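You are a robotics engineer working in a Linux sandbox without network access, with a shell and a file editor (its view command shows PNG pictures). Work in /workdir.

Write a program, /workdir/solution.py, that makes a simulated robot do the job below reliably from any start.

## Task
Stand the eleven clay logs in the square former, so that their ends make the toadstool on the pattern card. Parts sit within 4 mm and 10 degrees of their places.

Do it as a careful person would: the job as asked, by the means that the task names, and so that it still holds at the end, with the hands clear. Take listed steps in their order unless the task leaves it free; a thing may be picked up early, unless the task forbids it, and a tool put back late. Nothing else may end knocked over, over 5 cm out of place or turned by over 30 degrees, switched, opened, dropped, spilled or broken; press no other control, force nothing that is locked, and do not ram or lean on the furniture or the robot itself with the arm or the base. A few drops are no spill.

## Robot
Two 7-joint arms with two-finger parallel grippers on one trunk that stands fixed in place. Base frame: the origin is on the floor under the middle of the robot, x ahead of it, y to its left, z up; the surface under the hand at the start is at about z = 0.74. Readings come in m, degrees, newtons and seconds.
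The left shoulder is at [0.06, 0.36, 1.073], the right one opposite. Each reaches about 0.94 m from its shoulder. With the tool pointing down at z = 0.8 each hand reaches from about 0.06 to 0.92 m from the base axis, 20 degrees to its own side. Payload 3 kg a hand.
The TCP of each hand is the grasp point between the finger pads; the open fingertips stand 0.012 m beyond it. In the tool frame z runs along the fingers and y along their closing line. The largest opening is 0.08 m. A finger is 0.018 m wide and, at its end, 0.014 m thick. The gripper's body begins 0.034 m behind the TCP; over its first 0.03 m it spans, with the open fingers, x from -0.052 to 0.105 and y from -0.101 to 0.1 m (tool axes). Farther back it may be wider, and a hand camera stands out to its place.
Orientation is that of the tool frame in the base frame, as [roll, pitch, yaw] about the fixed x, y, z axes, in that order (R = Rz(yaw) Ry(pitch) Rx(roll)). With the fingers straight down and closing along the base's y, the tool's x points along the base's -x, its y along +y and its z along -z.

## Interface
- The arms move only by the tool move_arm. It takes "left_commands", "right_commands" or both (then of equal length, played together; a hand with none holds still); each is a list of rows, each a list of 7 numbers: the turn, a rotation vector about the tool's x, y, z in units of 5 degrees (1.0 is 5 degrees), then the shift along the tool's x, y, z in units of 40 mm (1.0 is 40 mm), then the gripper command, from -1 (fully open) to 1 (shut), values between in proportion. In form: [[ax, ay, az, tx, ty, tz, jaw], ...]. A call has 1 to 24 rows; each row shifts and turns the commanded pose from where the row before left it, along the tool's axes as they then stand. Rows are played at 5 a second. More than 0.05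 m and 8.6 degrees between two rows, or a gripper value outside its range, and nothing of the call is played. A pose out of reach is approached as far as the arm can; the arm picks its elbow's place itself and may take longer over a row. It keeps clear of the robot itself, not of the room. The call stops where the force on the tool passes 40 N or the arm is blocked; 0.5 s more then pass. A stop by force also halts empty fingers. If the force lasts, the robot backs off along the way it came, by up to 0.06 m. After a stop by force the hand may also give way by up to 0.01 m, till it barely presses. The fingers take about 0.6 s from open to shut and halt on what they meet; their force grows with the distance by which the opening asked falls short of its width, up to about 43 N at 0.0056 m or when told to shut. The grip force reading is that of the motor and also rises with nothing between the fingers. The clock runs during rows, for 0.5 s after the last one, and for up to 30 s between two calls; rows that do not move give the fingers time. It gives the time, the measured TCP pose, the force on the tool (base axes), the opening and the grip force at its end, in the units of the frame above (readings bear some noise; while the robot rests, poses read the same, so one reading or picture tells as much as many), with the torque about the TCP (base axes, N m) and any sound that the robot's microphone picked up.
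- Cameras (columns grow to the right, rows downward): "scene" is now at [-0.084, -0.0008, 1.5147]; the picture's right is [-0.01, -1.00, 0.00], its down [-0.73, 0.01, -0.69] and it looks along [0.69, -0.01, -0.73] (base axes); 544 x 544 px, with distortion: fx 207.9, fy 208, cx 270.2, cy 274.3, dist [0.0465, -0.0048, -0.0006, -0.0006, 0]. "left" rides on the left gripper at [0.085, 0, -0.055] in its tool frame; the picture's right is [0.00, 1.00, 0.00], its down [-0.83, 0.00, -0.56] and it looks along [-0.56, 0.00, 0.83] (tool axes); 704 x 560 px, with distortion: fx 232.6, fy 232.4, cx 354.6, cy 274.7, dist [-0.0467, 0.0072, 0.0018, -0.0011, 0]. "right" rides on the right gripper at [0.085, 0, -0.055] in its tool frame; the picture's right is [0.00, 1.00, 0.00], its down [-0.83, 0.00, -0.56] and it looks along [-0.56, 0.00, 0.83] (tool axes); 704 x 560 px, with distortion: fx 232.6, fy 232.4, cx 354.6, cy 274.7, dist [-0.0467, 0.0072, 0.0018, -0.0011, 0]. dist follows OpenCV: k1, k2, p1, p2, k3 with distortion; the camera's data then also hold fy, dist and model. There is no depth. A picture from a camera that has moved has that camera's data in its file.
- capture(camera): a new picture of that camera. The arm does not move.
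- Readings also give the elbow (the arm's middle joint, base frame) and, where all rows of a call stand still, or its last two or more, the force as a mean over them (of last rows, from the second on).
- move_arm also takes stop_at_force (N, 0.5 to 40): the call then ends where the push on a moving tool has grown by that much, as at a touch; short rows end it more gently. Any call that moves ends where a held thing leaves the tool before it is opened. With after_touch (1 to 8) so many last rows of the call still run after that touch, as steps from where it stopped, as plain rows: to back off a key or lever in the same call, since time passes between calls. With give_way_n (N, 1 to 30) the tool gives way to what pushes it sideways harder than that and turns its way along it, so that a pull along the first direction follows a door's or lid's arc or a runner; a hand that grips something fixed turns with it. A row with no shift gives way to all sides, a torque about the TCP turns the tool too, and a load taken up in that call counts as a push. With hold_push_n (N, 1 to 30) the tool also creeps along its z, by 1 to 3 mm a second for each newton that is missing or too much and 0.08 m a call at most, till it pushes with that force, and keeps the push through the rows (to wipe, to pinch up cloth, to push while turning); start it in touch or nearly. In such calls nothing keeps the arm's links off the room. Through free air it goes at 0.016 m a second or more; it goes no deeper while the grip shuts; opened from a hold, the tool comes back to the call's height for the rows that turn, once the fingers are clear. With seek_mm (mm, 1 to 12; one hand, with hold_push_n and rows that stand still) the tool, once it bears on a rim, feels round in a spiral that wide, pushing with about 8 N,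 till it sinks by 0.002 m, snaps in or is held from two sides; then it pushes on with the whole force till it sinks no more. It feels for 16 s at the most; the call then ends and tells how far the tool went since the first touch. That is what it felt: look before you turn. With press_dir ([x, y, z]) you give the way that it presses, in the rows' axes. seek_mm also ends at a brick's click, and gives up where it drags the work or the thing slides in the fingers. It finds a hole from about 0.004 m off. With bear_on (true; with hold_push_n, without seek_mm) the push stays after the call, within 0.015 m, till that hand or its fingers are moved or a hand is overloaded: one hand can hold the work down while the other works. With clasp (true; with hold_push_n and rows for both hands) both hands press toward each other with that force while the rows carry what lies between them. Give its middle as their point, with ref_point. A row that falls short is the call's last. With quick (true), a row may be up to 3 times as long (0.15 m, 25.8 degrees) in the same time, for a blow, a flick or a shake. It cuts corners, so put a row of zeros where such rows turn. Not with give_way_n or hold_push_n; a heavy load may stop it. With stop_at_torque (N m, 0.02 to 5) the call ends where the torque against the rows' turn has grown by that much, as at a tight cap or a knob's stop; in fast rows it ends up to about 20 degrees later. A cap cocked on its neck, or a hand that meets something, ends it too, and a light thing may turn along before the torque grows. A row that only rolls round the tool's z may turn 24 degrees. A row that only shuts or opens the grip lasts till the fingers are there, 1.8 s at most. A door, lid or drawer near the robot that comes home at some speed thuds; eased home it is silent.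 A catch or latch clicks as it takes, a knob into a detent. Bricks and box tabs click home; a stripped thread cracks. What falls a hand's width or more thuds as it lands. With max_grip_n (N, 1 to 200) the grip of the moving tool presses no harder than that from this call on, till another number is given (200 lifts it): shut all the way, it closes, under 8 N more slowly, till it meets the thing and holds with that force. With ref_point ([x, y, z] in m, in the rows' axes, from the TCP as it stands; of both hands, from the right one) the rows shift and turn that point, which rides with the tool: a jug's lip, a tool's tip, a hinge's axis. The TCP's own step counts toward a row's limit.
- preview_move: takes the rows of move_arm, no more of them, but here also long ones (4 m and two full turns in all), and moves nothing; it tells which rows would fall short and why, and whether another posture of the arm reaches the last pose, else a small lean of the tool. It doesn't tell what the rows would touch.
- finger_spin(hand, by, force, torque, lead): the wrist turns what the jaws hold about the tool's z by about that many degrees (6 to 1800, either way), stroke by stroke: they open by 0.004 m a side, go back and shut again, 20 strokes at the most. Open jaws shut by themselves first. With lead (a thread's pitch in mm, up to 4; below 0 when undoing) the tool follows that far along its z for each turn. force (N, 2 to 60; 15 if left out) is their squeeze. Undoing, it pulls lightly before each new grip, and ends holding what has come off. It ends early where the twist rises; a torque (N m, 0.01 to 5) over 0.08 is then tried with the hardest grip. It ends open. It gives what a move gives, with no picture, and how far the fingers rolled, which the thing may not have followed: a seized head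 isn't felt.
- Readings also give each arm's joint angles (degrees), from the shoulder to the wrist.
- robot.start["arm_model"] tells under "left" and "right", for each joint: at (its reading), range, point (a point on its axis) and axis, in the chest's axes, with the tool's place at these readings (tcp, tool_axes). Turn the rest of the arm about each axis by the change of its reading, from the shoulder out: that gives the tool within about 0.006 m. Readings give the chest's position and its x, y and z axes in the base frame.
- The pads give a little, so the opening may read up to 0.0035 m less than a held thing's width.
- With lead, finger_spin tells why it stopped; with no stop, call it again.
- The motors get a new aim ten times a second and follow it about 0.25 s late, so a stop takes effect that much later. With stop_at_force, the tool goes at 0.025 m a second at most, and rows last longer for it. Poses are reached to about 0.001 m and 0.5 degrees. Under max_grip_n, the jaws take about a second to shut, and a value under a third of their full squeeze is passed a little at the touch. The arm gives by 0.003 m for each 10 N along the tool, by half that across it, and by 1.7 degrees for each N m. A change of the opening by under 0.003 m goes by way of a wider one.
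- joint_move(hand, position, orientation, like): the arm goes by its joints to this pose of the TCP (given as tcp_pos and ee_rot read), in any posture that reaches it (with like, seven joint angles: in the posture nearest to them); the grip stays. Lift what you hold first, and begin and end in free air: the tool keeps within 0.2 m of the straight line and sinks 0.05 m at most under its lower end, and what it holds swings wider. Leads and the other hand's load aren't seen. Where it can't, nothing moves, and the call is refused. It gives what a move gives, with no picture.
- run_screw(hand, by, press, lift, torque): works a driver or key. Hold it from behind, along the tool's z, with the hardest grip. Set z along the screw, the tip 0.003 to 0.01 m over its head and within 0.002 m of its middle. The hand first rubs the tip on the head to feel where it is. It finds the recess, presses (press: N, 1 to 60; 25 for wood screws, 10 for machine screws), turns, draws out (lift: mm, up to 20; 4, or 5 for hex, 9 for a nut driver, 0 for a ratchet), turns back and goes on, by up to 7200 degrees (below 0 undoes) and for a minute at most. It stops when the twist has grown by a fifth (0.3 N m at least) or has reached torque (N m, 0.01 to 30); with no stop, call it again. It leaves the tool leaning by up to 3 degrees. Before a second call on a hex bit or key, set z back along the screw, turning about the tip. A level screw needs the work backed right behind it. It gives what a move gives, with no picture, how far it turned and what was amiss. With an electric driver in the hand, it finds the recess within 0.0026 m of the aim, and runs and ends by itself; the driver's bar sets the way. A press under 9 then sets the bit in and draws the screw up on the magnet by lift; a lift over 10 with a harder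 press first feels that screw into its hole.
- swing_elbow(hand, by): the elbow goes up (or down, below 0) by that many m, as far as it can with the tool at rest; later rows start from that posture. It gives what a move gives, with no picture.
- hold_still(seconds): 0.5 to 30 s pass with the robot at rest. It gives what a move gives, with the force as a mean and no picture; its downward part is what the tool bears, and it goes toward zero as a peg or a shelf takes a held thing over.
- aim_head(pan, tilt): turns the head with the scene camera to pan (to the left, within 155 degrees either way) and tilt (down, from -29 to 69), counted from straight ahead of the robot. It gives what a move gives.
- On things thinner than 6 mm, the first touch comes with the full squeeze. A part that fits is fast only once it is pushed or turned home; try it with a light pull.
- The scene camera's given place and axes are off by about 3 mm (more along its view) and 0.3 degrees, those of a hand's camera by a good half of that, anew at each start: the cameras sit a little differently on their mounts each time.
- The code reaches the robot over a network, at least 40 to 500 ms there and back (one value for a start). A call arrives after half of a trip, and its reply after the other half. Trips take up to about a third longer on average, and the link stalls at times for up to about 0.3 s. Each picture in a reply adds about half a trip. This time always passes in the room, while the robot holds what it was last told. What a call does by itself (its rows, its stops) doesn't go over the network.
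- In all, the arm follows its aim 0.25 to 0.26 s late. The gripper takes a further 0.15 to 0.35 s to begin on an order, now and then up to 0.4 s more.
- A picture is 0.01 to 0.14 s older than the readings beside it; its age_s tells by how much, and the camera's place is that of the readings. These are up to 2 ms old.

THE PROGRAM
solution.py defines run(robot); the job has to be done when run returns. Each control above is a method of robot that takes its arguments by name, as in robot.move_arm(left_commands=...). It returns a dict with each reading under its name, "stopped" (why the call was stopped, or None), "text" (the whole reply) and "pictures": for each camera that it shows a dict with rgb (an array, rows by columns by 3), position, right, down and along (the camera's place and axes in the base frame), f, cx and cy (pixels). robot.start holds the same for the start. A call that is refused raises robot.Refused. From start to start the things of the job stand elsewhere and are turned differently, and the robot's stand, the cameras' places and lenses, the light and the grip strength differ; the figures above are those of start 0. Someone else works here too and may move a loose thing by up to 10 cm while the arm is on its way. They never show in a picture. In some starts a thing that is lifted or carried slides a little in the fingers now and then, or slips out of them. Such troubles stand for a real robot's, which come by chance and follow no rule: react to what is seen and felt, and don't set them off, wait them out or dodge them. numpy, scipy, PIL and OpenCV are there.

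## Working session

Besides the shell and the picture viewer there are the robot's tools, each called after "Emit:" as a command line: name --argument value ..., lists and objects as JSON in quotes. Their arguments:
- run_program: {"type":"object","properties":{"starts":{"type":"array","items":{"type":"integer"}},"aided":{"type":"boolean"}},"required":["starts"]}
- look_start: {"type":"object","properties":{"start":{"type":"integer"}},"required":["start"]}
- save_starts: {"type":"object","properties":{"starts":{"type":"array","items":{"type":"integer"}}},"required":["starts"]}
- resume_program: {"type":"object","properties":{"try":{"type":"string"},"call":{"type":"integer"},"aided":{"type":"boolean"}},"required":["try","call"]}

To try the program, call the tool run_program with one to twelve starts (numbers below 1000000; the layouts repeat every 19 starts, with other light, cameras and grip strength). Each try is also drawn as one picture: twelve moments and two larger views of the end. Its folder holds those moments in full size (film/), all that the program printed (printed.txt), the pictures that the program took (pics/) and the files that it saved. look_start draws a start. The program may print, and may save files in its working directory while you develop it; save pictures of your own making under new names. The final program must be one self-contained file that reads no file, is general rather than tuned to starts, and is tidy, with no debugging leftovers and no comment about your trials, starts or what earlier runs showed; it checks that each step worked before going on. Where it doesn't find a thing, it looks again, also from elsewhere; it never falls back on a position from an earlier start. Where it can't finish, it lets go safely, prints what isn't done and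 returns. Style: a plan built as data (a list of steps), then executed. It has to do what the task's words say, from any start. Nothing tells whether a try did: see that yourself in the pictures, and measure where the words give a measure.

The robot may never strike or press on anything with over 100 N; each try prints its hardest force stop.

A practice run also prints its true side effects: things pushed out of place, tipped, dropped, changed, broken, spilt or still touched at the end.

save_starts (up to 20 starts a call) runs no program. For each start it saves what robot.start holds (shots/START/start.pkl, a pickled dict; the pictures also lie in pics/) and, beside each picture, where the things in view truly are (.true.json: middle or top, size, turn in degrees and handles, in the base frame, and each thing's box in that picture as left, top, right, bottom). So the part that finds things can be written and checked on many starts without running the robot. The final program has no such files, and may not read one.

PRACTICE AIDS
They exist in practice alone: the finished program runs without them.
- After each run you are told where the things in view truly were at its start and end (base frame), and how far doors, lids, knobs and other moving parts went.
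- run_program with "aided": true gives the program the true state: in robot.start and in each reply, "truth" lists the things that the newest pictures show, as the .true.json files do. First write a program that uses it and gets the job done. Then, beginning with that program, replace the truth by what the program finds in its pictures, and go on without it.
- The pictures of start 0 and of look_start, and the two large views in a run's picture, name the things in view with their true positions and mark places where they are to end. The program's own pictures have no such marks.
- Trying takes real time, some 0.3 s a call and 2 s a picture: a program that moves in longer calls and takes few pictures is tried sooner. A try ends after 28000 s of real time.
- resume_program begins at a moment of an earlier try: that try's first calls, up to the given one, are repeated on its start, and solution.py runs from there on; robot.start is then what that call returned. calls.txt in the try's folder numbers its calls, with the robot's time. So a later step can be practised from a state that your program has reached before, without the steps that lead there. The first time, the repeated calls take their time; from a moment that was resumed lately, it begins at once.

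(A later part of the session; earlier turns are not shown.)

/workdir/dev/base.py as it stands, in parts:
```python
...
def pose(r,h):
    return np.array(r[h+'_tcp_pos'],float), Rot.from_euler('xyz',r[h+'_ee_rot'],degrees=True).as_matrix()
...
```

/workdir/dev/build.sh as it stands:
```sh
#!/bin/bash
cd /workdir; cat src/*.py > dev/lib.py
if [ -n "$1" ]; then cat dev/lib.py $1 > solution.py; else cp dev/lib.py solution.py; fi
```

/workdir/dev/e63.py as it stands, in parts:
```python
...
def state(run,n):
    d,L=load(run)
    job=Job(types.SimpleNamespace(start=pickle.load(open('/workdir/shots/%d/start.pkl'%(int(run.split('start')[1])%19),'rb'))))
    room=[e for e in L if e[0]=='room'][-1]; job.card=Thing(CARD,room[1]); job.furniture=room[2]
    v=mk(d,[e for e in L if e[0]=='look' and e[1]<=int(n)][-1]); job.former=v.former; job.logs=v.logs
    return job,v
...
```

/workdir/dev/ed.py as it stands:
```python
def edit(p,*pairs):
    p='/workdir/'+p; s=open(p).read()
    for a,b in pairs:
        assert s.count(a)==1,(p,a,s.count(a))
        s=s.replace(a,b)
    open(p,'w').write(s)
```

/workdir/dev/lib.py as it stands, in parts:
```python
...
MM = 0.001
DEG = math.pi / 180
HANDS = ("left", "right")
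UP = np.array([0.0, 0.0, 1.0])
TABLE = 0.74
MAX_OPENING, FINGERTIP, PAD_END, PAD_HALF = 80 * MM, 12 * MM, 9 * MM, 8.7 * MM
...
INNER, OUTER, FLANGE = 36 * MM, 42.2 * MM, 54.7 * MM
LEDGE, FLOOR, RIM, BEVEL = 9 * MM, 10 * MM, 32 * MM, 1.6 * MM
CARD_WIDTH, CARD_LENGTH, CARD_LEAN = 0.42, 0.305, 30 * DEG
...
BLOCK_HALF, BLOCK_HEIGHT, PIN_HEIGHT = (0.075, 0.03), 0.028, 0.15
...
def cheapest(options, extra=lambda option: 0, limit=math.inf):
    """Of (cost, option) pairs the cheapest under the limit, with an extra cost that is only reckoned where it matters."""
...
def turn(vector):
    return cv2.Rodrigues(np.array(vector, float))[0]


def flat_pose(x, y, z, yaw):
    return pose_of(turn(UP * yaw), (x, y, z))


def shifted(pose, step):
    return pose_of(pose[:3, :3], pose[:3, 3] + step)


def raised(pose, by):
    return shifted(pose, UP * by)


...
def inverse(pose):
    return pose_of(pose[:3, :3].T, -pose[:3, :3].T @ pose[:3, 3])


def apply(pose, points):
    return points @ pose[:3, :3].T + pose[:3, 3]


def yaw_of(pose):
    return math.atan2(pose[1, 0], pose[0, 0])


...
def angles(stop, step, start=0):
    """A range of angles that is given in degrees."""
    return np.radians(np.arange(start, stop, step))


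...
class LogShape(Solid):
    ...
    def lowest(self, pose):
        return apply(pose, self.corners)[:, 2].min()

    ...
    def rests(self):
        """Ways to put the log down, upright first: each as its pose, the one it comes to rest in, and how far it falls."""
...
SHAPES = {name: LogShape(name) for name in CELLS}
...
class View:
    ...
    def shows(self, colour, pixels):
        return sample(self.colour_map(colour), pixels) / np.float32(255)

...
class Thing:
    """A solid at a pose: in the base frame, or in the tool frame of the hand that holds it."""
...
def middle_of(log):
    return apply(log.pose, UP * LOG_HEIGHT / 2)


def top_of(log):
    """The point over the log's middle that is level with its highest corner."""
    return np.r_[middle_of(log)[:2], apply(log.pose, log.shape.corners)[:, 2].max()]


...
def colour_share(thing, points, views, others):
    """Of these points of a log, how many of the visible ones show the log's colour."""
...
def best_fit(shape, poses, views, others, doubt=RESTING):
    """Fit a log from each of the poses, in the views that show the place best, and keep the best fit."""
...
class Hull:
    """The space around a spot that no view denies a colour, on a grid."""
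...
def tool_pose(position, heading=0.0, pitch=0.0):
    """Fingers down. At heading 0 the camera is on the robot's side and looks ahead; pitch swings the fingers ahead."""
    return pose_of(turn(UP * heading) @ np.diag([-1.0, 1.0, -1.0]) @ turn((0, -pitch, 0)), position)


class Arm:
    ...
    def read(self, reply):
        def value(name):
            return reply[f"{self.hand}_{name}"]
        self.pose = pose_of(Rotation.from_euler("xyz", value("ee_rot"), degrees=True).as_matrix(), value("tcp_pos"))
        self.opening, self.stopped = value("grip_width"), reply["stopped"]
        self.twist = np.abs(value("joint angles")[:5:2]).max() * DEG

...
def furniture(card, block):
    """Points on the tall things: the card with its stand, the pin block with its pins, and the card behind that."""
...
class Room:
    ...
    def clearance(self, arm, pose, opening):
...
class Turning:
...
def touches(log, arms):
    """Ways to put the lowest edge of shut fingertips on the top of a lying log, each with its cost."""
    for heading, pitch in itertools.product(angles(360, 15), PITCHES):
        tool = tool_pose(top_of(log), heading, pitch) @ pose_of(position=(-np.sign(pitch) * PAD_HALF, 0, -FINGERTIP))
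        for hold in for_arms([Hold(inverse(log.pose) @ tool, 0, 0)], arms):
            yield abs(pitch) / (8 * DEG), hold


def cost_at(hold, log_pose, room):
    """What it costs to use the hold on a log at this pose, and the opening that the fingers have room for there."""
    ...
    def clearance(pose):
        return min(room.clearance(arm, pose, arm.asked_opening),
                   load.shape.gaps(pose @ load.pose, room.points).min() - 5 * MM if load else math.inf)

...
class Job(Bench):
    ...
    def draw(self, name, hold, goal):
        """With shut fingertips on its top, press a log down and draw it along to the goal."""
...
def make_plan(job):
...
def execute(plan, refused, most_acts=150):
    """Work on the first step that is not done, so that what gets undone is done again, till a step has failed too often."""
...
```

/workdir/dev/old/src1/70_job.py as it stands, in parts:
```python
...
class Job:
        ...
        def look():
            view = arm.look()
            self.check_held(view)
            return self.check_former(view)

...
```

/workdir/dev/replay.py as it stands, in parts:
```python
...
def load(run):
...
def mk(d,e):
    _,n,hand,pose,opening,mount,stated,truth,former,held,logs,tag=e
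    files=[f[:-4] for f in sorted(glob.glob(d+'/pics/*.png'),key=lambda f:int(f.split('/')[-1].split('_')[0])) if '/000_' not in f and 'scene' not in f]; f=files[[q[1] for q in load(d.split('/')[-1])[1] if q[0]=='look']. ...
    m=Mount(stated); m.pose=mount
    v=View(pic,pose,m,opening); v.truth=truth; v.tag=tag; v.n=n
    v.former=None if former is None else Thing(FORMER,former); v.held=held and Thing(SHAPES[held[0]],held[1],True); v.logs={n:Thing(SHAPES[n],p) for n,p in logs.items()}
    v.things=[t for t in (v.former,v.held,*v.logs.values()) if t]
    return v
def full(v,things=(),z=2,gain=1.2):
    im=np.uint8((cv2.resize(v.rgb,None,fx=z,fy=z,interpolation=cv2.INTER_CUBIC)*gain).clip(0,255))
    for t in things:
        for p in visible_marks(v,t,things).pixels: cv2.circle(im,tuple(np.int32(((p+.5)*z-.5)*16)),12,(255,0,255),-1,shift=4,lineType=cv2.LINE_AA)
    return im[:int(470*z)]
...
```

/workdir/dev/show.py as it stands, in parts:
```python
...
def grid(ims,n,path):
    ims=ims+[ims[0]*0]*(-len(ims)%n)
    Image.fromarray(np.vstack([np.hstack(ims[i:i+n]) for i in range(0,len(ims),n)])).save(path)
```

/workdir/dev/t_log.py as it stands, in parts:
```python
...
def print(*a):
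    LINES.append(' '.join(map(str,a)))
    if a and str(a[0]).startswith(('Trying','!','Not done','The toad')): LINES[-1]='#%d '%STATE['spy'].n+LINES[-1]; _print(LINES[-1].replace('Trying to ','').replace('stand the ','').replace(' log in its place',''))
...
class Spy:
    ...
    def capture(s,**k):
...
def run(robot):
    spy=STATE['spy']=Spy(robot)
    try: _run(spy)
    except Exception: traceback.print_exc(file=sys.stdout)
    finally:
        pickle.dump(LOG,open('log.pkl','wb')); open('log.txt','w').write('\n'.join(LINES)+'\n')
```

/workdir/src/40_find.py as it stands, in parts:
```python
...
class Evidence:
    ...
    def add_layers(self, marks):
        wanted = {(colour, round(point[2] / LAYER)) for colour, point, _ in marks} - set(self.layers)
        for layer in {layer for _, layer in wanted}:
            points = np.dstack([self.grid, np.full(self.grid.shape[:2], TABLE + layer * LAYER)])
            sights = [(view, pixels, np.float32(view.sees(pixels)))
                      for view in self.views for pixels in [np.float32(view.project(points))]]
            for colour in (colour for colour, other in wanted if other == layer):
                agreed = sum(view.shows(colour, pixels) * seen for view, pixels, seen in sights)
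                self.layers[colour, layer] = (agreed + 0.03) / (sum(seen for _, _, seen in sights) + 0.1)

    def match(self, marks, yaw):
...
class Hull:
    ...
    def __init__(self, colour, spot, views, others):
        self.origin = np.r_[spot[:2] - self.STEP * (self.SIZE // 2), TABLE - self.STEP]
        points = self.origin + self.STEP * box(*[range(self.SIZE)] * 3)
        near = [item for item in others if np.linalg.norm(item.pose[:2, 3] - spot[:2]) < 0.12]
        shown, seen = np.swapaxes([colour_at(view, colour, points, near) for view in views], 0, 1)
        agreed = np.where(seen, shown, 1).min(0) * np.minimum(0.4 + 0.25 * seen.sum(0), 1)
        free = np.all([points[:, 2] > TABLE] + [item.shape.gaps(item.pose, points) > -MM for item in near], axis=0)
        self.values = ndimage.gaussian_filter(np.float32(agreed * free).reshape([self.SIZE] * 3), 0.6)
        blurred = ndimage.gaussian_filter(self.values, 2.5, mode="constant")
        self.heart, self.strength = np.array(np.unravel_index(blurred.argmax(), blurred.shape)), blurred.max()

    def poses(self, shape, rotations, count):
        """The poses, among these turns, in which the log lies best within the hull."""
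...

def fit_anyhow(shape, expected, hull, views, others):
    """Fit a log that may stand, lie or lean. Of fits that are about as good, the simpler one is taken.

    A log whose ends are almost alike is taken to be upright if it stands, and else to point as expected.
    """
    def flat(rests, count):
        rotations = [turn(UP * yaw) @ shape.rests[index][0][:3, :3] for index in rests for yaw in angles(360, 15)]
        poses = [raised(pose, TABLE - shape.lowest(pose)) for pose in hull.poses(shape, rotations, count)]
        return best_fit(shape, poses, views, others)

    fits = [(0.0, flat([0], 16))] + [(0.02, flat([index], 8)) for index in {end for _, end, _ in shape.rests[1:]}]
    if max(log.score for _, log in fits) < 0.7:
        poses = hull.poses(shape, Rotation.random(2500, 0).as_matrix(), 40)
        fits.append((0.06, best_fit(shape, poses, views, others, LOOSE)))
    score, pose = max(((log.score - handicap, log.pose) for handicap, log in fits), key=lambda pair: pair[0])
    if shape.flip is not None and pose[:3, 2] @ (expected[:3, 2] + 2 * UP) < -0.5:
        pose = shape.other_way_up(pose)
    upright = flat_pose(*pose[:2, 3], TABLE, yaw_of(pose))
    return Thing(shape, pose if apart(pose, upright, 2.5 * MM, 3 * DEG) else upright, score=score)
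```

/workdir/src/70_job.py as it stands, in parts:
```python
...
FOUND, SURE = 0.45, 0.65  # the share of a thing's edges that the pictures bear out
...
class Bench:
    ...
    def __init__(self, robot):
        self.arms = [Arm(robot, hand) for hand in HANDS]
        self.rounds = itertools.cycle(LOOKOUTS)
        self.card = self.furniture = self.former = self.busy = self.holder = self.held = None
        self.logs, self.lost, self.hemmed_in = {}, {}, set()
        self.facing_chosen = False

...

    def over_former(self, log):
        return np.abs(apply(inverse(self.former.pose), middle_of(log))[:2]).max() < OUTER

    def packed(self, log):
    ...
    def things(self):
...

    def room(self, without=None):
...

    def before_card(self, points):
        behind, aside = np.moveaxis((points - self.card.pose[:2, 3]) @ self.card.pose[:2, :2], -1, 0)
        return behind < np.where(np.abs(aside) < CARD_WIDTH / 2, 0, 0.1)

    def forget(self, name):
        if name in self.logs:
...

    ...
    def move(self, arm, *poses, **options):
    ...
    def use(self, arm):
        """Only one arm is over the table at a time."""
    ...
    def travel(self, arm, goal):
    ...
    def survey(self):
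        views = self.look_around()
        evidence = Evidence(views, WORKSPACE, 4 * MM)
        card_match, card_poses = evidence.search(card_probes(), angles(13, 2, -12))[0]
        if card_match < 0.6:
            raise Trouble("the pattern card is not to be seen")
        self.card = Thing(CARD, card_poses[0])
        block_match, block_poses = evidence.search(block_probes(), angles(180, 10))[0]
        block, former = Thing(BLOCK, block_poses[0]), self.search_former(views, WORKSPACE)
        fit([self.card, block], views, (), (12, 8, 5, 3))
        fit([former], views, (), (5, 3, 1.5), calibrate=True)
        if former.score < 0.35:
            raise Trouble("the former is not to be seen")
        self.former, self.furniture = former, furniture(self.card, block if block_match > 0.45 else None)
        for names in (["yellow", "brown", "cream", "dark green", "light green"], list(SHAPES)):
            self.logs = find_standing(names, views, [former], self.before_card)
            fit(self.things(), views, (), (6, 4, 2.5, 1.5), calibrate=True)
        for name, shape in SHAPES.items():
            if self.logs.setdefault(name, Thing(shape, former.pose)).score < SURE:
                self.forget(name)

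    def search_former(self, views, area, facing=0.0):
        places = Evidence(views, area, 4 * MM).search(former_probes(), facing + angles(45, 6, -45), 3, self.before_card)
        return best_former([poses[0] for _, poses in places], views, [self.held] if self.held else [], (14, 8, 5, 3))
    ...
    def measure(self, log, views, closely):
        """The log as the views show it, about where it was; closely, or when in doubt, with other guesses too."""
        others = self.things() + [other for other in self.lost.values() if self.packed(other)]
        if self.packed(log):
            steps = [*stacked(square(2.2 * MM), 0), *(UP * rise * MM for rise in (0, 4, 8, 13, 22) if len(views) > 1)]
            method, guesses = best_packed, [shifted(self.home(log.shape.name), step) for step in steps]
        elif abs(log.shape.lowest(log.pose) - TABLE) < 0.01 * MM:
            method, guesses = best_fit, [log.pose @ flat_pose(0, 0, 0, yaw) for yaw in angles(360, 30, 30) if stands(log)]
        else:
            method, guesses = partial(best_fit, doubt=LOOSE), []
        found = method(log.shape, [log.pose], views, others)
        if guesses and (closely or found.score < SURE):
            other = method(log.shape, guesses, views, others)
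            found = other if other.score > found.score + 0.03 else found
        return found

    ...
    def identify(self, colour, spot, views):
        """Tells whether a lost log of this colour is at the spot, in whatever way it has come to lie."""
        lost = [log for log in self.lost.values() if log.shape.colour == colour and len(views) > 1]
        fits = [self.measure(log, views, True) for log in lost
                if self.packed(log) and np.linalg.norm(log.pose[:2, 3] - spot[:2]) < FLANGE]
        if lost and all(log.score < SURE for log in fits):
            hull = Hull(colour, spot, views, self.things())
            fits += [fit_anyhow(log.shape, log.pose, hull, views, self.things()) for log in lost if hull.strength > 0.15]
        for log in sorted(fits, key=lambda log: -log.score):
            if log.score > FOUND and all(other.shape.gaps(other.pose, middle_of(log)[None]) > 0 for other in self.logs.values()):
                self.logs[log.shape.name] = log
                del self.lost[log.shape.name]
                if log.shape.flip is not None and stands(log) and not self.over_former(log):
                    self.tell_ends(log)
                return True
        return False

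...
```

```bash
cd /workdir; cat > /tmp/p.py <<'EOF'
import sys; sys.path.insert(0,'dev'); from ed import edit
edit('src/40_find.py',
("""        self.heart, self.strength = np.array(np.unravel_index(blurred.argmax(), blurred.shape)), blurred.max()
""","""        self.heart, self.strength = np.array(np.unravel_index(blurred.argmax(), blurred.shape)), blurred.max()
        self.middle = self.origin + self.STEP * self.heart
"""),
("def fit_anyhow(shape, expected, hull, views, others):","def fit_anyhow(shape, expected, hull, floor, views, others):"),
("raised(pose, TABLE - shape.lowest(pose))","raised(pose, floor - shape.lowest(pose))"),
("upright = flat_pose(*pose[:2, 3], TABLE, yaw_of(pose))","upright = flat_pose(*pose[:2, 3], floor, yaw_of(pose))"))
edit('src/70_job.py',
("""    def over_former(self, log):
        return np.abs(apply(inverse(self.former.pose), middle_of(log))[:2]).max() < OUTER
""","""    def floor_under(self, point):
        return TABLE + FLOOR * (np.abs(apply(inverse(self.former.pose), point)[:2]).max() < OUTER)

    def over_former(self, log):
        return self.floor_under(middle_of(log)) > TABLE
"""),
("abs(log.shape.lowest(log.pose) - TABLE) < 0.01 * MM","abs(log.shape.lowest(log.pose) - self.floor_under(middle_of(log))) < 0.01 * MM"),
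("""            fits += [fit_anyhow(log.shape, log.pose, hull, views, self.things()) for log in lost if hull.strength > 0.15]
""","""            floor = self.floor_under(hull.middle)
            fits += [fit_anyhow(log.shape, log.pose, hull, floor, views, self.things()) for log in lost if hull.strength > 0.15]
"""))
EOF
python /tmp/p.py
cat > dev/t_x1.py <<'EOF'

def _tr(job,tag):
    job.arms[0].look() if job.busy is None else job.busy.look()
    T=STATE['spy'].truth
    print('!',tag,*['%s %s yaw %s tilt %s;'%(n[:6],T[n]['centre'],T[n]['yaw'],T[n]['tilt']) for n in ('brown','square cane former') if n in T])
def _run(robot):
    job=Job(robot); plan=make_plan(job); execute(plan[:3],robot.Refused)
    log=job.logs['brown']; print('!',(inverse(job.former.pose)@log.pose).round(4).tolist(),log.score); _tr(job,'start')
    pickle.dump((job.former.pose,job.card.pose,job.furniture,{n:l.pose for n,l in job.logs.items()},[a.mount.pose for a in job.arms]),open('state.pkl','wb'))
EOF
cat dev/t_log.py dev/t_x1.py > /tmp/t.py; dev/build.sh /tmp/t.py
```

```text
(no output)
```

Emit:
resume_program --try "034_start73" --call 97 --aided true

```text
start 73: the program ran to its end; ended at 263 s after 0 calls; force stops 0; side effects: none; picture: runs/036_start73/film.png
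truly, at the start (base frame, m): square cane former middle [0.736, -0.116, 0.756], turned -113.0 degrees; dark green clay log middle [0.846, -0.056, 0.76], turned 75.0 degrees; light green clay log middle [0.675, 0.098, 0.76], turned 133.0 degrees; small blue clay log middle [0.696, 0.032, 0.76], turned -85.0 degrees; cream clay log middle [0.738, 0.154, 0.76], turned -150.0 degrees; large blue clay log middle [0.62, -0.265, 0.76], turned -174.0 degrees; brown clay log middle [0.801, 0.029, 0.76], turned 135.0 degrees; small red clay log middle [0.532, -0.159, 0.76], turned 126.0 degrees; large red clay log middle [0.522, 0.054, 0.76], turned -8.0 degrees; medium red clay log middle [0.738, -0.292, 0.76], turned 15.0 degrees; yellow clay log middle [0.609, -0.041, 0.76], turned -21.0 degrees; curved blue clay log middle [0.739, -0.373, 0.76], turned 52.0 degrees; baking pin middle [0.672, -0.485, 0.818], turned -90.0 degrees; baking pin middle [0.722, -0.485, 0.818], turned -90.0 degrees; blue garden seat middle [0.649, 0.26, 0.755], turned -102.0 degrees; stone well middle [0.587, 0.26, 0.75], turned -90.0 degrees
truly, at the end (base frame, m): square cane former middle [0.736, -0.116, 0.756], turned -113.0 degrees; dark green clay log middle [0.846, -0.056, 0.76], turned 75.0 degrees; light green clay log middle [0.675, 0.098, 0.76], turned 133.0 degrees; small blue clay log middle [0.696, 0.032, 0.76], turned -85.0 degrees; cream clay log middle [0.738, 0.154, 0.76], turned -150.0 degrees; large blue clay log middle [0.62, -0.265, 0.76], turned -174.0 degrees; brown clay log middle [0.732, -0.116, 0.756], turned -108.0 degrees; small red clay log middle [0.532, -0.159, 0.76], turned 126.0 degrees; large red clay log middle [0.749, -0.113, 0.777], turned 18.0 degrees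; medium red clay log middle [0.738, -0.292, 0.76], turned 15.0 degrees; yellow clay log middle [0.609, -0.041, 0.76], turned -21.0 degrees; curved blue clay log middle [0.739, -0.373, 0.76], turned 52.0 degrees; garden base middle [0.632, 0.512, 0.753], turned -90.0 degrees; tiny orange toadstool middle [0.482, 0.397, 0.758], turned -90.0 degrees; rose arch middle [0.655, 0.334, 0.768], turned -82.0 degrees; orange snail middle [0.596, 0.334, 0.756], turned -70.0 degrees
Traceback (most recent call last):
  File "solution.py", line 1962, in run
    try: _run(spy)
         ~~~~^^^^^
  File "solution.py", line 1972, in _run
    job=Job(robot); plan=make_plan(job); execute(plan[:3],robot.Refused)
  File "solution.py", line 1924, in g
    r=f(self,*a,**k)
  File "solution.py", line 1523, in __init__
    super().__init__(robot)
    ~~~~~~~~~~~~~~~~^^^^^^^
  File "solution.py", line 1238, in __init__
    self.arms = [Arm(robot, hand) for hand in HANDS]
                 ~~~^^^^^^^^^^^^^
  File "solution.py", line 856, in __init__
    self.mount = Mount(inverse(self.pose) @ camera_pose(robot.start["pictures"][hand]))
                                                        ~~~~~~~~~~~~~~~~~~~~~~~^^^^^^
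KeyError: 'left'
```

Emit:
resume_program --try "034_start81" --call 26 --aided true

```text
start 81: the program ran to its end; ended at 98 s after 0 calls; force stops 0; side effects: none; picture: runs/037_start81/film.png
truly, at the start (base frame, m): square cane former middle [0.717, 0.045, 0.756], turned -90.0 degrees; dark green clay log middle [0.656, 0.154, 0.76], turned -163.0 degrees; light green clay log middle [0.813, 0.074, 0.76], turned -32.0 degrees; small blue clay log middle [0.542, 0.025, 0.76], turned -176.0 degrees; cream clay log middle [0.832, 0.264, 0.76], turned 83.0 degrees; large blue clay log middle [0.834, -0.07, 0.76], turned 58.0 degrees; brown clay log middle [0.52, -0.043, 0.76], turned 73.0 degrees; small red clay log middle [0.581, -0.066, 0.76], turned -124.0 degrees; large red clay log middle [0.808, 0.21, 0.76], turned 60.0 degrees; medium red clay log middle [0.676, 0.218, 0.76], turned -36.0 degrees; yellow clay log middle [0.662, -0.111, 0.76], turned -92.0 degrees; curved blue clay log middle [0.607, 0.244, 0.76], turned -85.0 degrees; tiny purple toadstool middle [0.519, 0.412, 0.758], turned -90.0 degrees; stone well middle [0.587, 0.41, 0.75], turned -90.0 degrees; baking pin middle [0.672, -0.335, 0.818], turned -90.0 degrees; baking pin middle [0.722, -0.335, 0.818], turned -90.0 degrees
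truly, at the end (base frame, m): square cane former middle [0.717, 0.045, 0.756], turned -90.0 degrees; dark green clay log middle [0.656, 0.154, 0.76], turned -163.0 degrees; light green clay log middle [0.813, 0.074, 0.76], turned -32.0 degrees; small blue clay log middle [0.542, 0.025, 0.76], turned -176.0 degrees; cream clay log middle [0.832, 0.264, 0.76], turned 83.0 degrees; large blue clay log middle [0.834, -0.07, 0.76], turned 58.0 degrees; brown clay log middle [0.715, 0.05, 0.756], turned 174.0 degrees; small red clay log middle [0.581, -0.066, 0.76], turned -124.0 degrees; large red clay log middle [0.808, 0.21, 0.76], turned 60.0 degrees; medium red clay log middle [0.676, 0.218, 0.76], turned -36.0 degrees; yellow clay log middle [0.662, -0.111, 0.76], turned -92.0 degrees; curved blue clay log middle [0.607, 0.244, 0.76], turned -85.0 degrees; pattern card middle [0.976, 0.045, 0.873], turned -90.0 degrees; steel baking rack middle [0.722, -0.485, 0.763], turned -90.0 degrees; baking pin middle [0.672, -0.335, 0.818], turned -90.0 degrees; baking pin middle [0.722, -0.335, 0.818], turned -90.0 degrees
Traceback (most recent call last):
  File "solution.py", line 1962, in run
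    try: _run(spy)
         ~~~~^^^^^
  File "solution.py", line 1972, in _run
    job=Job(robot); plan=make_plan(job); execute(plan[:3],robot.Refused)
  File "solution.py", line 1924, in g
    r=f(self,*a,**k)
  File "solution.py", line 1523, in __init__
    super().__init__(robot)
    ~~~~~~~~~~~~~~~~^^^^^^^
  File "solution.py", line 1238, in __init__
    self.arms = [Arm(robot, hand) for hand in HANDS]
                 ~~~^^^^^^^^^^^^^
  File "solution.py", line 856, in __init__
    self.mount = Mount(inverse(self.pose) @ camera_pose(robot.start["pictures"][hand]))
                                                        ~~~~~~~~~~~~~~~~~~~~~~~^^^^^^
KeyError: 'left'
```

```bash
cd /workdir; cat > /tmp/p.py <<'EOF'
import sys; sys.path.insert(0,'dev'); from ed import edit
edit('dev/t_log.py',("""    spy=STATE['spy']=Spy(robot)
""","""    spy=STATE['spy']=Spy(robot)
    if not all(h in robot.start.get('pictures',{}) for h in HANDS):
        caps=[robot.capture(camera=h) for h in HANDS]
        spy.start={**robot.start,**caps[1],'pictures':{h:c['pictures'][h] for h,c in zip(HANDS,caps)}}; LOG.append(('resumed',))
"""))
edit('dev/replay.py',("f=files[[q[1]","files=files[2*any(q[0]=='resumed' for q in load(d.split('/')[-1])[1]):]; f=files[[q[1]"))
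EOF
python /tmp/p.py; cat dev/t_log.py dev/t_x1.py > /tmp/t.py; dev/build.sh /tmp/t.py
```

```text
(no output)
```

Emit:
resume_program --try "034_start81" --call 26 --aided true

```text
start 81: the program ran to its end; ended at 143 s after 21 calls; force stops 0; side effects: none; picture: runs/038_start81/film.png
truly, at the start (base frame, m): square cane former middle [0.717, 0.045, 0.756], turned -90.0 degrees; dark green clay log middle [0.656, 0.154, 0.76], turned -163.0 degrees; light green clay log middle [0.813, 0.074, 0.76], turned -32.0 degrees; small blue clay log middle [0.542, 0.025, 0.76], turned -176.0 degrees; cream clay log middle [0.832, 0.264, 0.76], turned 83.0 degrees; large blue clay log middle [0.834, -0.07, 0.76], turned 58.0 degrees; brown clay log middle [0.52, -0.043, 0.76], turned 73.0 degrees; small red clay log middle [0.581, -0.066, 0.76], turned -124.0 degrees; large red clay log middle [0.808, 0.21, 0.76], turned 60.0 degrees; medium red clay log middle [0.676, 0.218, 0.76], turned -36.0 degrees; yellow clay log middle [0.662, -0.111, 0.76], turned -92.0 degrees; curved blue clay log middle [0.607, 0.244, 0.76], turned -85.0 degrees; tiny purple toadstool middle [0.519, 0.412, 0.758], turned -90.0 degrees; stone well middle [0.587, 0.41, 0.75], turned -90.0 degrees; baking pin middle [0.672, -0.335, 0.818], turned -90.0 degrees; baking pin middle [0.722, -0.335, 0.818], turned -90.0 degrees
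truly, at the end (base frame, m): square cane former middle [0.717, 0.045, 0.756], turned -90.0 degrees; dark green clay log middle [0.656, 0.154, 0.76], turned -163.0 degrees; light green clay log middle [0.813, 0.074, 0.76], turned -32.0 degrees; small blue clay log middle [0.542, 0.025, 0.76], turned -176.0 degrees; cream clay log middle [0.832, 0.264, 0.76], turned 83.0 degrees; large blue clay log middle [0.834, -0.07, 0.76], turned 58.0 degrees; brown clay log middle [0.715, 0.05, 0.756], turned 174.0 degrees; small red clay log middle [0.581, -0.066, 0.76], turned -124.0 degrees; large red clay log middle [0.808, 0.21, 0.76], turned 60.0 degrees; medium red clay log middle [0.676, 0.218, 0.76], turned -36.0 degrees; yellow clay log middle [0.662, -0.111, 0.76], turned -92.0 degrees; curved blue clay log middle [0.607, 0.244, 0.76], turned -85.0 degrees; tiny yellow toadstool middle [0.532, 0.477, 0.758], turned -90.0 degrees; rose arch middle [0.655, 0.484, 0.768], turned -82.0 degrees; orange snail middle [0.596, 0.483, 0.756], turned -70.0 degrees; tiny orange toadstool middle [0.482, 0.547, 0.758], turned -90.0 degrees
Traceback (most recent call last):
  File "solution.py", line 1965, in run
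    try: _run(spy)
         ~~~~^^^^^
  File "solution.py", line 1975, in _run
    job=Job(robot); plan=make_plan(job); execute(plan[:3],robot.Refused)
                                         ~~~~~~~^^^^^^^^^^^^^^^^^^^^^^^^
  File "solution.py", line 1875, in execute
    step.act()
    ~~~~~~~~^^
  File "solution.py", line 1491, in find_lost
    if any(self.identify(colour, spot, self.look_at(spot)) for spot in self.patches(colour, look(), last)):
                                                                       ~~~~~~~~~~~~^^^^^^^^^^^^^^^^^^^^^^
  File "solution.py", line 1477, in patches
    for match, poses in evidence.search(patch_probes(colour, height), [0], 5, allowed) if match > 0.25]
                        ~~~~~~~~~~~~~~~^^^^^^^^^^^^^^^^^^^^^^^^^^^^^^^^^^^^^^^^^^^^^^^
  File "solution.py", line 694, in search
    scores = np.array([self.match(marks, yaw) for yaw in yaws])
                       ~~~~~~~~~~^^^^^^^^^^^^
  File "solution.py", line 687, in match
    part = self.layers[colour, layer][max(i, 0):rows + min(i, 0), max(j, 0):columns + min(j, 0)]
           ~~~~~~~~~~~~~~~~~~~~~~~~~~^^^^^^^^^^^^^^^^^^^^^^^^^^^^^^^^^^^^^^^^^^^^^^^^^^^^^^^^^^^
TypeError: 'float' object is not subscriptable
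```

```bash
cd /workdir; cat runs/038_start81/log.txt | cut -c1-250 | head -20; cat runs/038_start81/calls.txt | tail -22
```

```text
   #19 forget brown survey
#19 survey [[84.6, -0.0, -53.8], [83.3, 0.4, -54.0]] 0.67 {} ['brown']
#19 identify brown [ 0.652 -0.334] 0 False 0s
26 98.2 s move_arm
27 98.5 s capture
28 99.2 s capture
29 101.4 s move_arm
30 107.2 s move_arm
31 108.7 s move_arm
32 109.2 s capture
33 112.3 s move_arm
34 112.8 s capture
35 117.3 s move_arm
36 117.7 s capture
37 121.7 s move_arm
38 122.1 s capture
39 126.3 s move_arm
40 129.1 s move_arm
41 129.6 s capture
42 132.7 s move_arm
43 133.1 s capture
44 137.7 s move_arm
45 138.1 s capture
46 142.1 s move_arm
47 142.5 s capture
```

View /workdir/runs/038_start81/film.png

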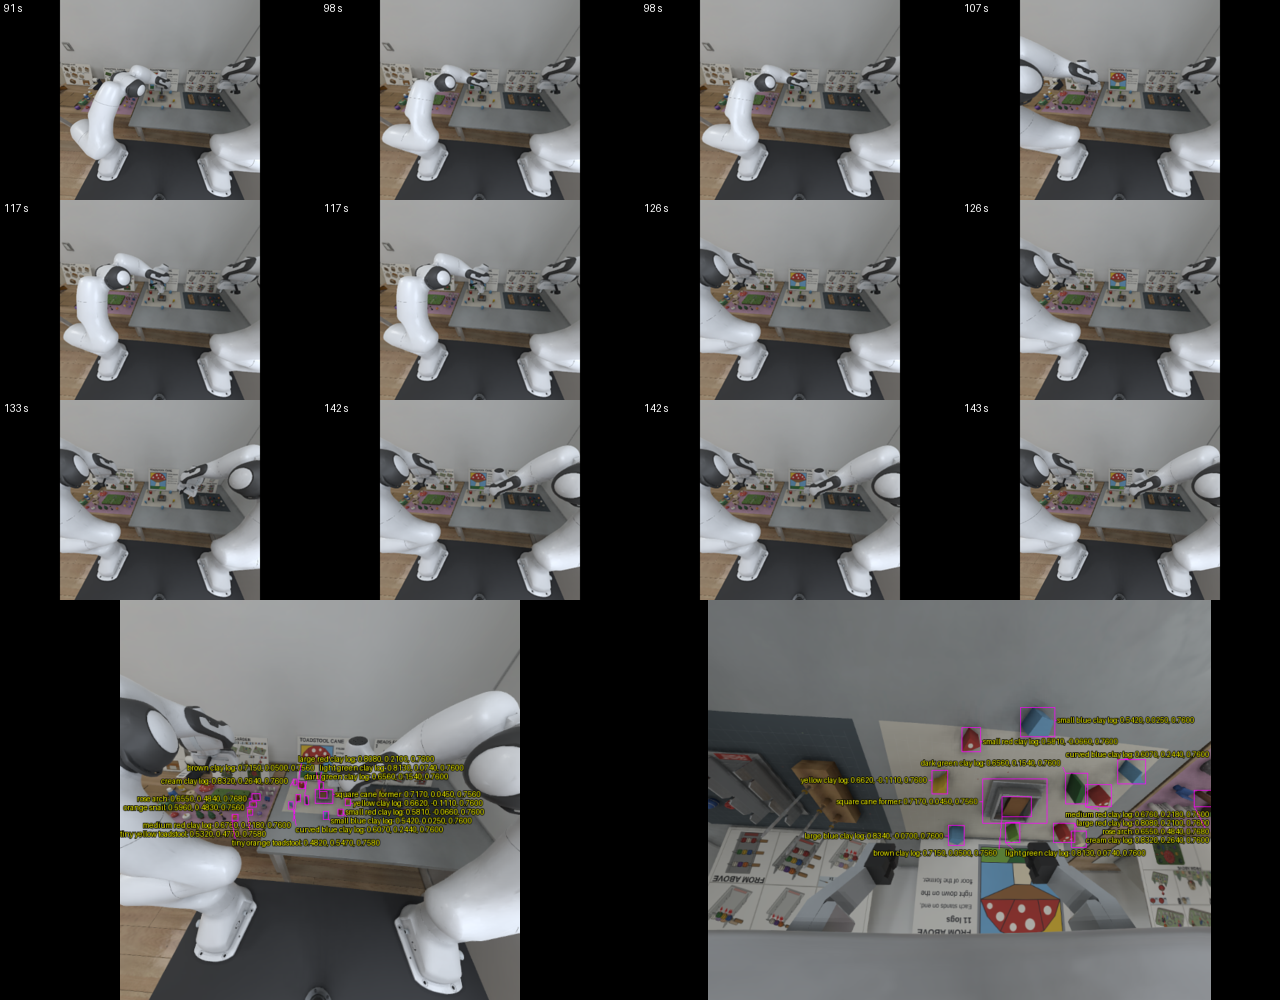

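```bash
cd /workdir; cat > /tmp/p.py <<'EOF'
import sys; sys.path.insert(0,'dev'); from ed import edit
edit('src/40_find.py',
("""                agreed = sum(view.shows(colour, pixels) * seen for view, pixels, seen in sights)
                self.layers[colour, layer] = (agreed + 0.03) / (sum(seen for _, _, seen in sights) + 0.1)
""","""                agreed = sum((view.shows(colour, pixels) * seen for view, pixels, seen in sights), unseen)
                self.layers[colour, layer] = agreed / (sum(seen for _, _, seen in sights) + 0.1)
"""),
("""        for layer in {layer for _, layer in wanted}:
""","""        unseen = np.full(self.grid.shape[:2], 0.03, np.float32)
        for layer in {layer for _, layer in wanted}:
"""))
edit('src/70_job.py',
("""        for name, shape in SHAPES.items():
            if self.logs.setdefault(name, Thing(shape, former.pose)).score < SURE:
                self.forget(name)
""","""        for name, shape in SHAPES.items():
            if name not in self.logs or self.logs[name].score < 0.35:
                self.logs[name] = Thing(shape, former.pose)
            if self.logs[name].score < SURE:
                self.forget(name)
"""))
EOF
python /tmp/p.py; cat dev/t_log.py dev/t_x1.py > /tmp/t.py; dev/build.sh /tmp/t.py
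```

```text
(no output)
```

Emit:
resume_program --try "034_start81" --call 26 --aided true

```text
start 81: the program ran to its end; ended at 249 s after 64 calls; force stops 0; side effects: none; picture: runs/039_start81/film.png
truly, at the start (base frame, m): square cane former middle [0.717, 0.045, 0.756], turned -90.0 degrees; dark green clay log middle [0.656, 0.154, 0.76], turned -163.0 degrees; light green clay log middle [0.813, 0.074, 0.76], turned -32.0 degrees; small blue clay log middle [0.542, 0.025, 0.76], turned -176.0 degrees; cream clay log middle [0.832, 0.264, 0.76], turned 83.0 degrees; large blue clay log middle [0.834, -0.07, 0.76], turned 58.0 degrees; brown clay log middle [0.52, -0.043, 0.76], turned 73.0 degrees; small red clay log middle [0.581, -0.066, 0.76], turned -124.0 degrees; large red clay log middle [0.808, 0.21, 0.76], turned 60.0 degrees; medium red clay log middle [0.676, 0.218, 0.76], turned -36.0 degrees; yellow clay log middle [0.662, -0.111, 0.76], turned -92.0 degrees; curved blue clay log middle [0.607, 0.244, 0.76], turned -85.0 degrees; tiny purple toadstool middle [0.519, 0.412, 0.758], turned -90.0 degrees; stone well middle [0.587, 0.41, 0.75], turned -90.0 degrees; baking pin middle [0.672, -0.335, 0.818], turned -90.0 degrees; baking pin middle [0.722, -0.335, 0.818], turned -90.0 degrees
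truly, at the end (base frame, m): square cane former middle [0.717, 0.045, 0.756], turned -90.0 degrees; dark green clay log middle [0.656, 0.154, 0.76], turned -163.0 degrees; light green clay log middle [0.813, 0.074, 0.76], turned -32.0 degrees; small blue clay log middle [0.542, 0.025, 0.76], turned -176.0 degrees; cream clay log middle [0.832, 0.264, 0.76], turned 83.0 degrees; large blue clay log middle [0.834, -0.07, 0.76], turned 58.0 degrees; brown clay log middle [0.715, 0.05, 0.756], turned 174.0 degrees; small red clay log middle [0.581, -0.066, 0.76], turned -124.0 degrees; large red clay log middle [0.808, 0.21, 0.76], turned 60.0 degrees; medium red clay log middle [0.676, 0.218, 0.76], turned -36.0 degrees; yellow clay log middle [0.662, -0.111, 0.76], turned -92.0 degrees; curved blue clay log middle [0.607, 0.244, 0.76], turned -85.0 degrees; pattern card middle [0.976, 0.045, 0.873], turned -90.0 degrees; tiny yellow toadstool middle [0.532, 0.477, 0.758], turned -90.0 degrees; rose arch middle [0.655, 0.484, 0.768], turned -82.0 degrees; orange snail middle [0.596, 0.483, 0.756], turned -70.0 degrees
#36 know where every log is: the brown log is not to be seen.
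#61 ! [[-0.9953, -0.0, 0.0972, -0.0034], [0.0972, 0.0, 0.9953, -0.015], [-0.0, 1.0, 0.0, 0.0167], [0.0, 0.0, 0.0, 1.0]] 0.7874389355686664
#62 ! start brown [0.715, 0.05, 0.756] yaw 174.0 tilt 90; square [0.717, 0.045, 0.756] yaw -90.0 tilt 0;
```

```bash
cd /workdir; cat runs/039_start81/log.txt | cut -c1-250 | head -40; cat dev/e62.py; python - <<'EOF'
import pickle
L=pickle.load(open('/workdir/runs/039_start81/log.pkl','rb'))
print([(e[1],e[11]) for e in L if e[0]=='look'])
EOF
```

```text
   #19 forget brown survey
#19 survey [[84.4, 0.2, -54.0], [83.5, 0.3, -53.8]] 0.66 {} ['brown']
#19 identify brown [ 0.652 -0.338] 0 False 0s
#36 identify brown [ 0.662 -0.352] 0 False 0s
#36 identify brown [ 0.662 -0.316] 0 False 0s
#36 identify brown [ 0.786 -0.348] 0 False 0s
#36 Trying to know where every log is: the brown log is not to be seen.
#36 identify brown [ 0.652 -0.338] 0 False 0s
#53 identify brown [ 0.658 -0.344] 0 False 0s
#53 identify brown [ 0.778 -0.356] 0 False 0s
      former 0.76 (0.1 -0.1 0.0|0.0 -0.0 -0.0)
#61 identify brown [0.706 0.052] 4 True 1s brown 0.79 centre [-0.  -0.2 -0.5] tilt 90 vs 90
#61 ! [[-0.9953, -0.0, 0.0972, -0.0034], [0.0972, 0.0, 0.9953, -0.015], [-0.0, 1.0, 0.0, 0.0167], [0.0, 0.0, 0.0, 1.0]] 0.7874389355686664
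#62 ! start brown [0.715, 0.05, 0.756] yaw 174.0 tilt 90; square [0.717, 0.045, 0.756] yaw -90.0 tilt 0;
import sys; sys.path.insert(0,'/workdir/dev')
from replay import *
run,name=sys.argv[1:3]; d,L=load(run); ims=[]
for n in map(int,sys.argv[3:]):
    v=mk(d,[e for e in L if e[0]=='look' and e[1]>=n][0]); log=v.logs.get(name) or v.held.moved(v.tool@v.held.pose)
    t=v.truth.get(name); print(v.n,t, log.pose[2,:3])
    log.held=False
    m=visible_marks(v,log,[log]).pixels; c=np.int32(m.mean(0)); z=5
    row=[]
    for th in ((),[log]):
        im=full(v,th,z); im=np.pad(im,((400,400),(400,400),(0,0))); row.append(im[c[1]*z+400-200:c[1]*z+400+200,c[0]*z+400-300:c[0]*z+400+300])
    ims.append(np.hstack(row))
Image.fromarray(np.vstack(ims)).save('/workdir/v/a.png')
[(4, 'look_around'), (6, 'look_around'), (8, 'look_around'), (10, 'look_around'), (13, 'look_around'), (15, 'look_around'), (17, 'look_around'), (19, 'look_around'), (21, 'look_around'), (23, 'look_around'), (25, 'look_around'), (27, 'look_around'), (30, 'look_around'), (32, 'look_around'), (34, 'look_around'), (36, 'look_around'), (38, 'look_around'), (40, 'look_around'), (42, 'look_around'), (44, 'look_around'), (47, 'look_around'), (49, 'look_around'), (51, 'look_around'), (53, 'look_around'), (55, 'look_at'), (57, 'look_at'), (59, 'look_at'), (61, 'look_at'), (62, '_tr')]
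```

```bash
cd /workdir; cat > /tmp/p.py <<'EOF'
import sys; sys.path.insert(0,'dev'); from ed import edit
edit('src/70_job.py',
("self.card = self.furniture = self.former","self.card = self.block = self.furniture = self.former"),
("""    def before_card(self, points):
        behind, aside = np.moveaxis((points - self.card.pose[:2, 3]) @ self.card.pose[:2, :2], -1, 0)
        return behind < np.where(np.abs(aside) < CARD_WIDTH / 2, 0, 0.1)
""","""    def in_the_open(self, points):
        \"\"\"Which points of the table are neither behind the card nor at the pin block, whose wood is as brown as clay.\"\"\"
        def local(thing):
            return (points - thing.pose[:2, 3]) @ thing.pose[:2, :2]

        behind, aside = np.moveaxis(local(self.card), -1, 0)
        off_block = not self.block or (np.abs(local(self.block)) - BLOCK_HALF).max(-1) > 10 * MM
        return off_block & (behind < np.where(np.abs(aside) < CARD_WIDTH / 2, 0, 0.1))
"""),
("""        self.former, self.furniture = former, furniture(self.card, block if block_match > 0.45 else None)
""","""        self.former, self.block = former, block if block_match > 0.45 else None
        self.furniture = furniture(self.card, self.block)
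"""))
s=open('src/70_job.py').read().replace('self.before_card','self.in_the_open'); open('src/70_job.py','w').write(s)
EOF
python /tmp/p.py; grep -n before_card src/* dev/t_*.py dev/e32.py
cat > dev/t_x1.py <<'EOF'

def _tr(job,tag):
    job.arms[0].look() if job.busy is None else job.busy.look()
    T=STATE['spy'].truth
    print('!',tag,*['%s %s yaw %s tilt %s;'%(n[:6],T[n]['centre'],T[n]['yaw'],T[n]['tilt']) for n in ('brown','square cane former') if n in T],[e for e in LOG if e[0]=='move'][-1][6])
def _run(robot):
    job=Job(robot); plan=make_plan(job); execute(plan[:3],robot.Refused)
    log=job.logs['brown']; print('!',(inverse(job.former.pose)@log.pose).round(4).tolist(),log.score); _tr(job,'start')
    F=job.former.pose; room=job.room(without='brown')
    F=max((F@flat_pose(0,0,0,a) for a in angles(360,90)),key=lambda F:F[:3,0]@log.pose[:3,2])
    u=apply(inverse(F),middle_of(log))[0]-0.02+INNER
    goal=shifted(log.pose,-F[:3,0]*u)
    hold=cheapest(touches(log,job.arms),lambda h:max(cost_at(h,p,room)[0] for p in (log.pose,goal)))[1]
    job.draw('brown',hold,raised(goal,-2*MM)); _tr(job,'drawn')
    execute(plan[:3],robot.Refused); log=job.logs['brown']
    F=max((job.former.pose@flat_pose(0,0,0,a) for a in angles(360,90)),key=lambda F:F[:3,0]@log.pose[:3,2])
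    x,y,_=apply(inverse(F),middle_of(log)); h=top_of(log)[2]-TABLE-FLOOR; c=2*MM
    pts=[(x+0.02+4*MM,c)]+[(-INNER+(h-c)*math.sin(t)+0.04*math.cos(t)-1.5*MM-8*MM*t/(90*DEG),0.039*math.sin(t)+c*math.cos(t)) for t in angles(91,15)]
    opts=[]
    for arm in job.arms:
        for s in (0,math.pi):
            way=[F@tool_pose((u+9*MM,y,FLOOR+z+FINGERTIP),s) for u,z in pts]
            opts.append((max(map(arm.strain,way)),(arm,way)))
    arm,way=cheapest(opts)[1]; print('!',[round(job.room('brown').clearance(arm,p,0)*1e3,1) for p in way])
    job.use(arm); arm.asked_opening=0; job.travel(arm,raised(way[0],45*MM)); 
    for i,p in enumerate(way):
        ok=arm.move(p,step=1.5*MM,stop_at_force=10); _tr(job,'%d %s'%(i,ok))
    arm.move(raised(arm.aim,30*MM),rest=4); _tr(job,'end')
EOF
cat dev/t_log.py dev/t_x1.py > /tmp/t.py; dev/build.sh /tmp/t.py
```

```text
dev/e32.py:21:    def ok(p,r): return job.before_card(p+(r,0)) and min(np.linalg.norm(p-a.shoulder[:2]) for a in job.arms)<0.9 and p[1]>b[1]+0.06+r
```

Emit:
resume_program --try "034_start81" --call 26 --aided true

```text
start 81: the program ran to its end; ended at 273 s after 68 calls; force stops 0; side effects: none; picture: runs/040_start81/film.png
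truly, at the start (base frame, m): square cane former middle [0.717, 0.045, 0.756], turned -90.0 degrees; dark green clay log middle [0.656, 0.154, 0.76], turned -163.0 degrees; light green clay log middle [0.813, 0.074, 0.76], turned -32.0 degrees; small blue clay log middle [0.542, 0.025, 0.76], turned -176.0 degrees; cream clay log middle [0.832, 0.264, 0.76], turned 83.0 degrees; large blue clay log middle [0.834, -0.07, 0.76], turned 58.0 degrees; brown clay log middle [0.52, -0.043, 0.76], turned 73.0 degrees; small red clay log middle [0.581, -0.066, 0.76], turned -124.0 degrees; large red clay log middle [0.808, 0.21, 0.76], turned 60.0 degrees; medium red clay log middle [0.676, 0.218, 0.76], turned -36.0 degrees; yellow clay log middle [0.662, -0.111, 0.76], turned -92.0 degrees; curved blue clay log middle [0.607, 0.244, 0.76], turned -85.0 degrees; tiny purple toadstool middle [0.519, 0.412, 0.758], turned -90.0 degrees; stone well middle [0.587, 0.41, 0.75], turned -90.0 degrees; baking pin middle [0.672, -0.335, 0.818], turned -90.0 degrees; baking pin middle [0.722, -0.335, 0.818], turned -90.0 degrees
truly, at the end (base frame, m): square cane former middle [0.717, 0.045, 0.756], turned -90.0 degrees; dark green clay log middle [0.656, 0.154, 0.76], turned -163.0 degrees; light green clay log middle [0.813, 0.074, 0.76], turned -32.0 degrees; small blue clay log middle [0.542, 0.025, 0.76], turned -176.0 degrees; cream clay log middle [0.832, 0.264, 0.76], turned 83.0 degrees; large blue clay log middle [0.834, -0.07, 0.76], turned 58.0 degrees; brown clay log middle [0.715, 0.073, 0.77], turned 180.0 degrees; small red clay log middle [0.581, -0.066, 0.76], turned -124.0 degrees; large red clay log middle [0.808, 0.21, 0.76], turned 60.0 degrees; medium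 red clay log middle [0.676, 0.218, 0.76], turned -36.0 degrees; yellow clay log middle [0.662, -0.111, 0.76], turned -92.0 degrees; curved blue clay log middle [0.607, 0.244, 0.76], turned -85.0 degrees; pattern card middle [0.976, 0.045, 0.873], turned -90.0 degrees; steel baking rack middle [0.722, -0.485, 0.763], turned -90.0 degrees; baking pin middle [0.672, -0.335, 0.818], turned -90.0 degrees; picket fence middle [0.702, 0.407, 0.755], turned -84.0 degrees
#27 ! [[0.9951, -0.0005, -0.0992, -0.0003], [-0.0992, 0.0017, -0.9951, 0.0248], [0.0006, 1.0, 0.0016, 0.0177], [0.0, 0.0, 0.0, 1.0]] 0.6079952751790656
#28 ! start brown [0.715, 0.05, 0.756] yaw 174.0 tilt 90; square [0.717, 0.045, 0.756] yaw -90.0 tilt 0; [0.5, -0.9, 0.4]
#28 ! draw brown [0.716 0.07  0.758] [0.716 0.081 0.756]
#36 ! drawn brown [0.716, 0.06, 0.756] yaw 177.0 tilt 90; square [0.717, 0.045, 0.756] yaw -90.0 tilt 0; [0.5, -0.7, 0.2]
#44 ! [np.float64(6.1), np.float64(6.1), np.float64(14.1), np.float64(15.2), np.float64(22.1), np.float64(22.1), np.float64(16.2), np.float64(17.0)]
#49 ! 0 True brown [0.716, 0.06, 0.756] yaw 177.0 tilt 90; square [0.717, 0.045, 0.756] yaw -90.0 tilt 0; [-0.1, -0.1, 0.7]
#51 ! 1 True brown [0.715, 0.061, 0.756] yaw 180.0 tilt 91; square [0.717, 0.045, 0.756] yaw -90.0 tilt 0; [-0.9, -1.9, -0.8]
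#53 ! 2 True brown [0.715, 0.061, 0.76] yaw -180.0 tilt 102; square [0.717, 0.045, 0.756] yaw -90.0 tilt 0; [0.7, -5.0, -0.6]
#55 ! 3 True brown [0.715, 0.061, 0.762] yaw 180.0 tilt 113; square [0.717, 0.045, 0.756] yaw -90.0 tilt 0; [0.1, -6.2, 2.3]
#57 ! 4 True brown [0.715, 0.063, 0.766] yaw 180.0 tilt 127; square [0.717, 0.045, 0.756] yaw -90.0 tilt 0; [-1.1, -7.2, 6.4]
#59 ! 5 True brown [0.716, 0.067, 0.77] yaw -180.0 tilt 150; square [0.717, 0.045, 0.756] yaw -90.0 tilt 0; [-2.2, -4.4, 11.7]
#61 ! 6 True brown [0.716, 0.072, 0.77] yaw -180.0 tilt 169; square [0.717, 0.045, 0.756] yaw -90.0 tilt 0; [-3.4, -0.8, 13.8]
#63 ! 7 True brown [0.717, 0.076, 0.77] yaw 180.0 tilt 180; square [0.717, 0.045, 0.756] yaw -90.0 tilt 0; [1.7, -6.8, 11.2]
#66 ! end brown [0.715, 0.073, 0.77] yaw 180.0 tilt 180; square [0.717, 0.045, 0.756] yaw -90.0 tilt 0; [0.3, -0.1, -0.3]
```

```bash
cd /workdir; export OMP_NUM_THREADS=1; sed -i 's/job.before_card/job.in_the_open/' dev/e32.py; grep -n "identify\|former 0" runs/040_start81/log.txt; cat > dev/e70.py <<'EOF'
from e63 import *
run,n,name=sys.argv[1],int(sys.argv[2]),sys.argv[3]
job,v=state(run,n); d,L=load(run)
views=[mk(d,e) for e in [e for e in L if e[0]=='look' and e[1]<=n][-4:]]
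job.logs.pop(name,None); shape=SHAPES[name]; others=job.things()
hull=Hull(shape.colour,job.former.pose[:2,3],views,others); print(hull.middle,hull.strength,v.truth.get(name))
floor=job.floor_under(hull.middle)
for index in sorted({e for _,e,_ in shape.rests}):
    rot=[turn(UP*yaw)@shape.rests[index][0][:3,:3] for yaw in angles(360,15)]
    poses=[raised(p,floor-shape.lowest(p)) for p in hull.poses(shape,rot,8)]
    r=best_fit(shape,poses,views,others); print(index,round(r.score,2),middle_of(r).round(4)*1e3,r.pose[:3,2],colour_share(r,shape.core,views,others))
print([n for n,s in SHAPES.items() if s.flip is not None])
EOF
cd dev; python e70.py 040_start81 27 brown;  python e70.py 039_start81 61 brown
```

```text
3:      former 0.57 (-0.2 -0.2 0.0|0.0 -0.0 0.1)
5:#27 identify brown [0.717 0.045] 4 True 3s brown 0.61 centre [-0.1  0.1  0.6] tilt 90 vs 90
12:      former 0.60 (-0.1 -0.0 0.0|-0.0 -0.0 0.1)
13:#44 identify brown [0.717 0.045] 4 True 2s brown 0.68 centre [ 1.  -0.4 -1.4] tilt 90 vs 88
[0.72 0.05 0.76] 0.8920942 {'name': 'brown clay log', 'centre': [0.715, 0.05, 0.756], 'size': [0.064, 0.011, 0.04], 'yaw': 174.0, 'tilt': 90, 'foot_top_z': [0.75, 0.761]}
0 0.17 [718.3  46.6 770. ] [0. 0. 1.] 0.8943311435378618
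1 0.18 [714.1  53.  770. ] [ 0.  0. -1.] 0.9197033552565
17 0.3 [717.4  50.  754.3] [-0.03  1.    0.  ] 0.9443227163513317
48 0.59 [714.3  50.  756.7] [-0.1 -1.   0. ] 0.9698297671738874
['yellow', 'curved blue', 'brown', 'small blue']
[0.72 0.05 0.76] 0.89861596 {'name': 'brown clay log', 'centre': [0.715, 0.05, 0.756], 'size': [0.064, 0.011, 0.04], 'yaw': 174.0, 'tilt': 90, 'foot_top_z': [0.75, 0.761]}
0 0.19 [713.9  55.1 770. ] [-0.  0.  1.] 0.8961851800976048
1 0.19 [715.1  53.7 770. ] [-0. -0. -1.] 0.924512614035728
17 0.38 [716.5  49.5 754.3] [0.1 1.  0. ] 0.981515816255422
48 0.8 [715.5  49.8 756.7] [0.1 1.  0. ] 0.9787516160988193
['yellow', 'curved blue', 'brown', 'small blue']
```

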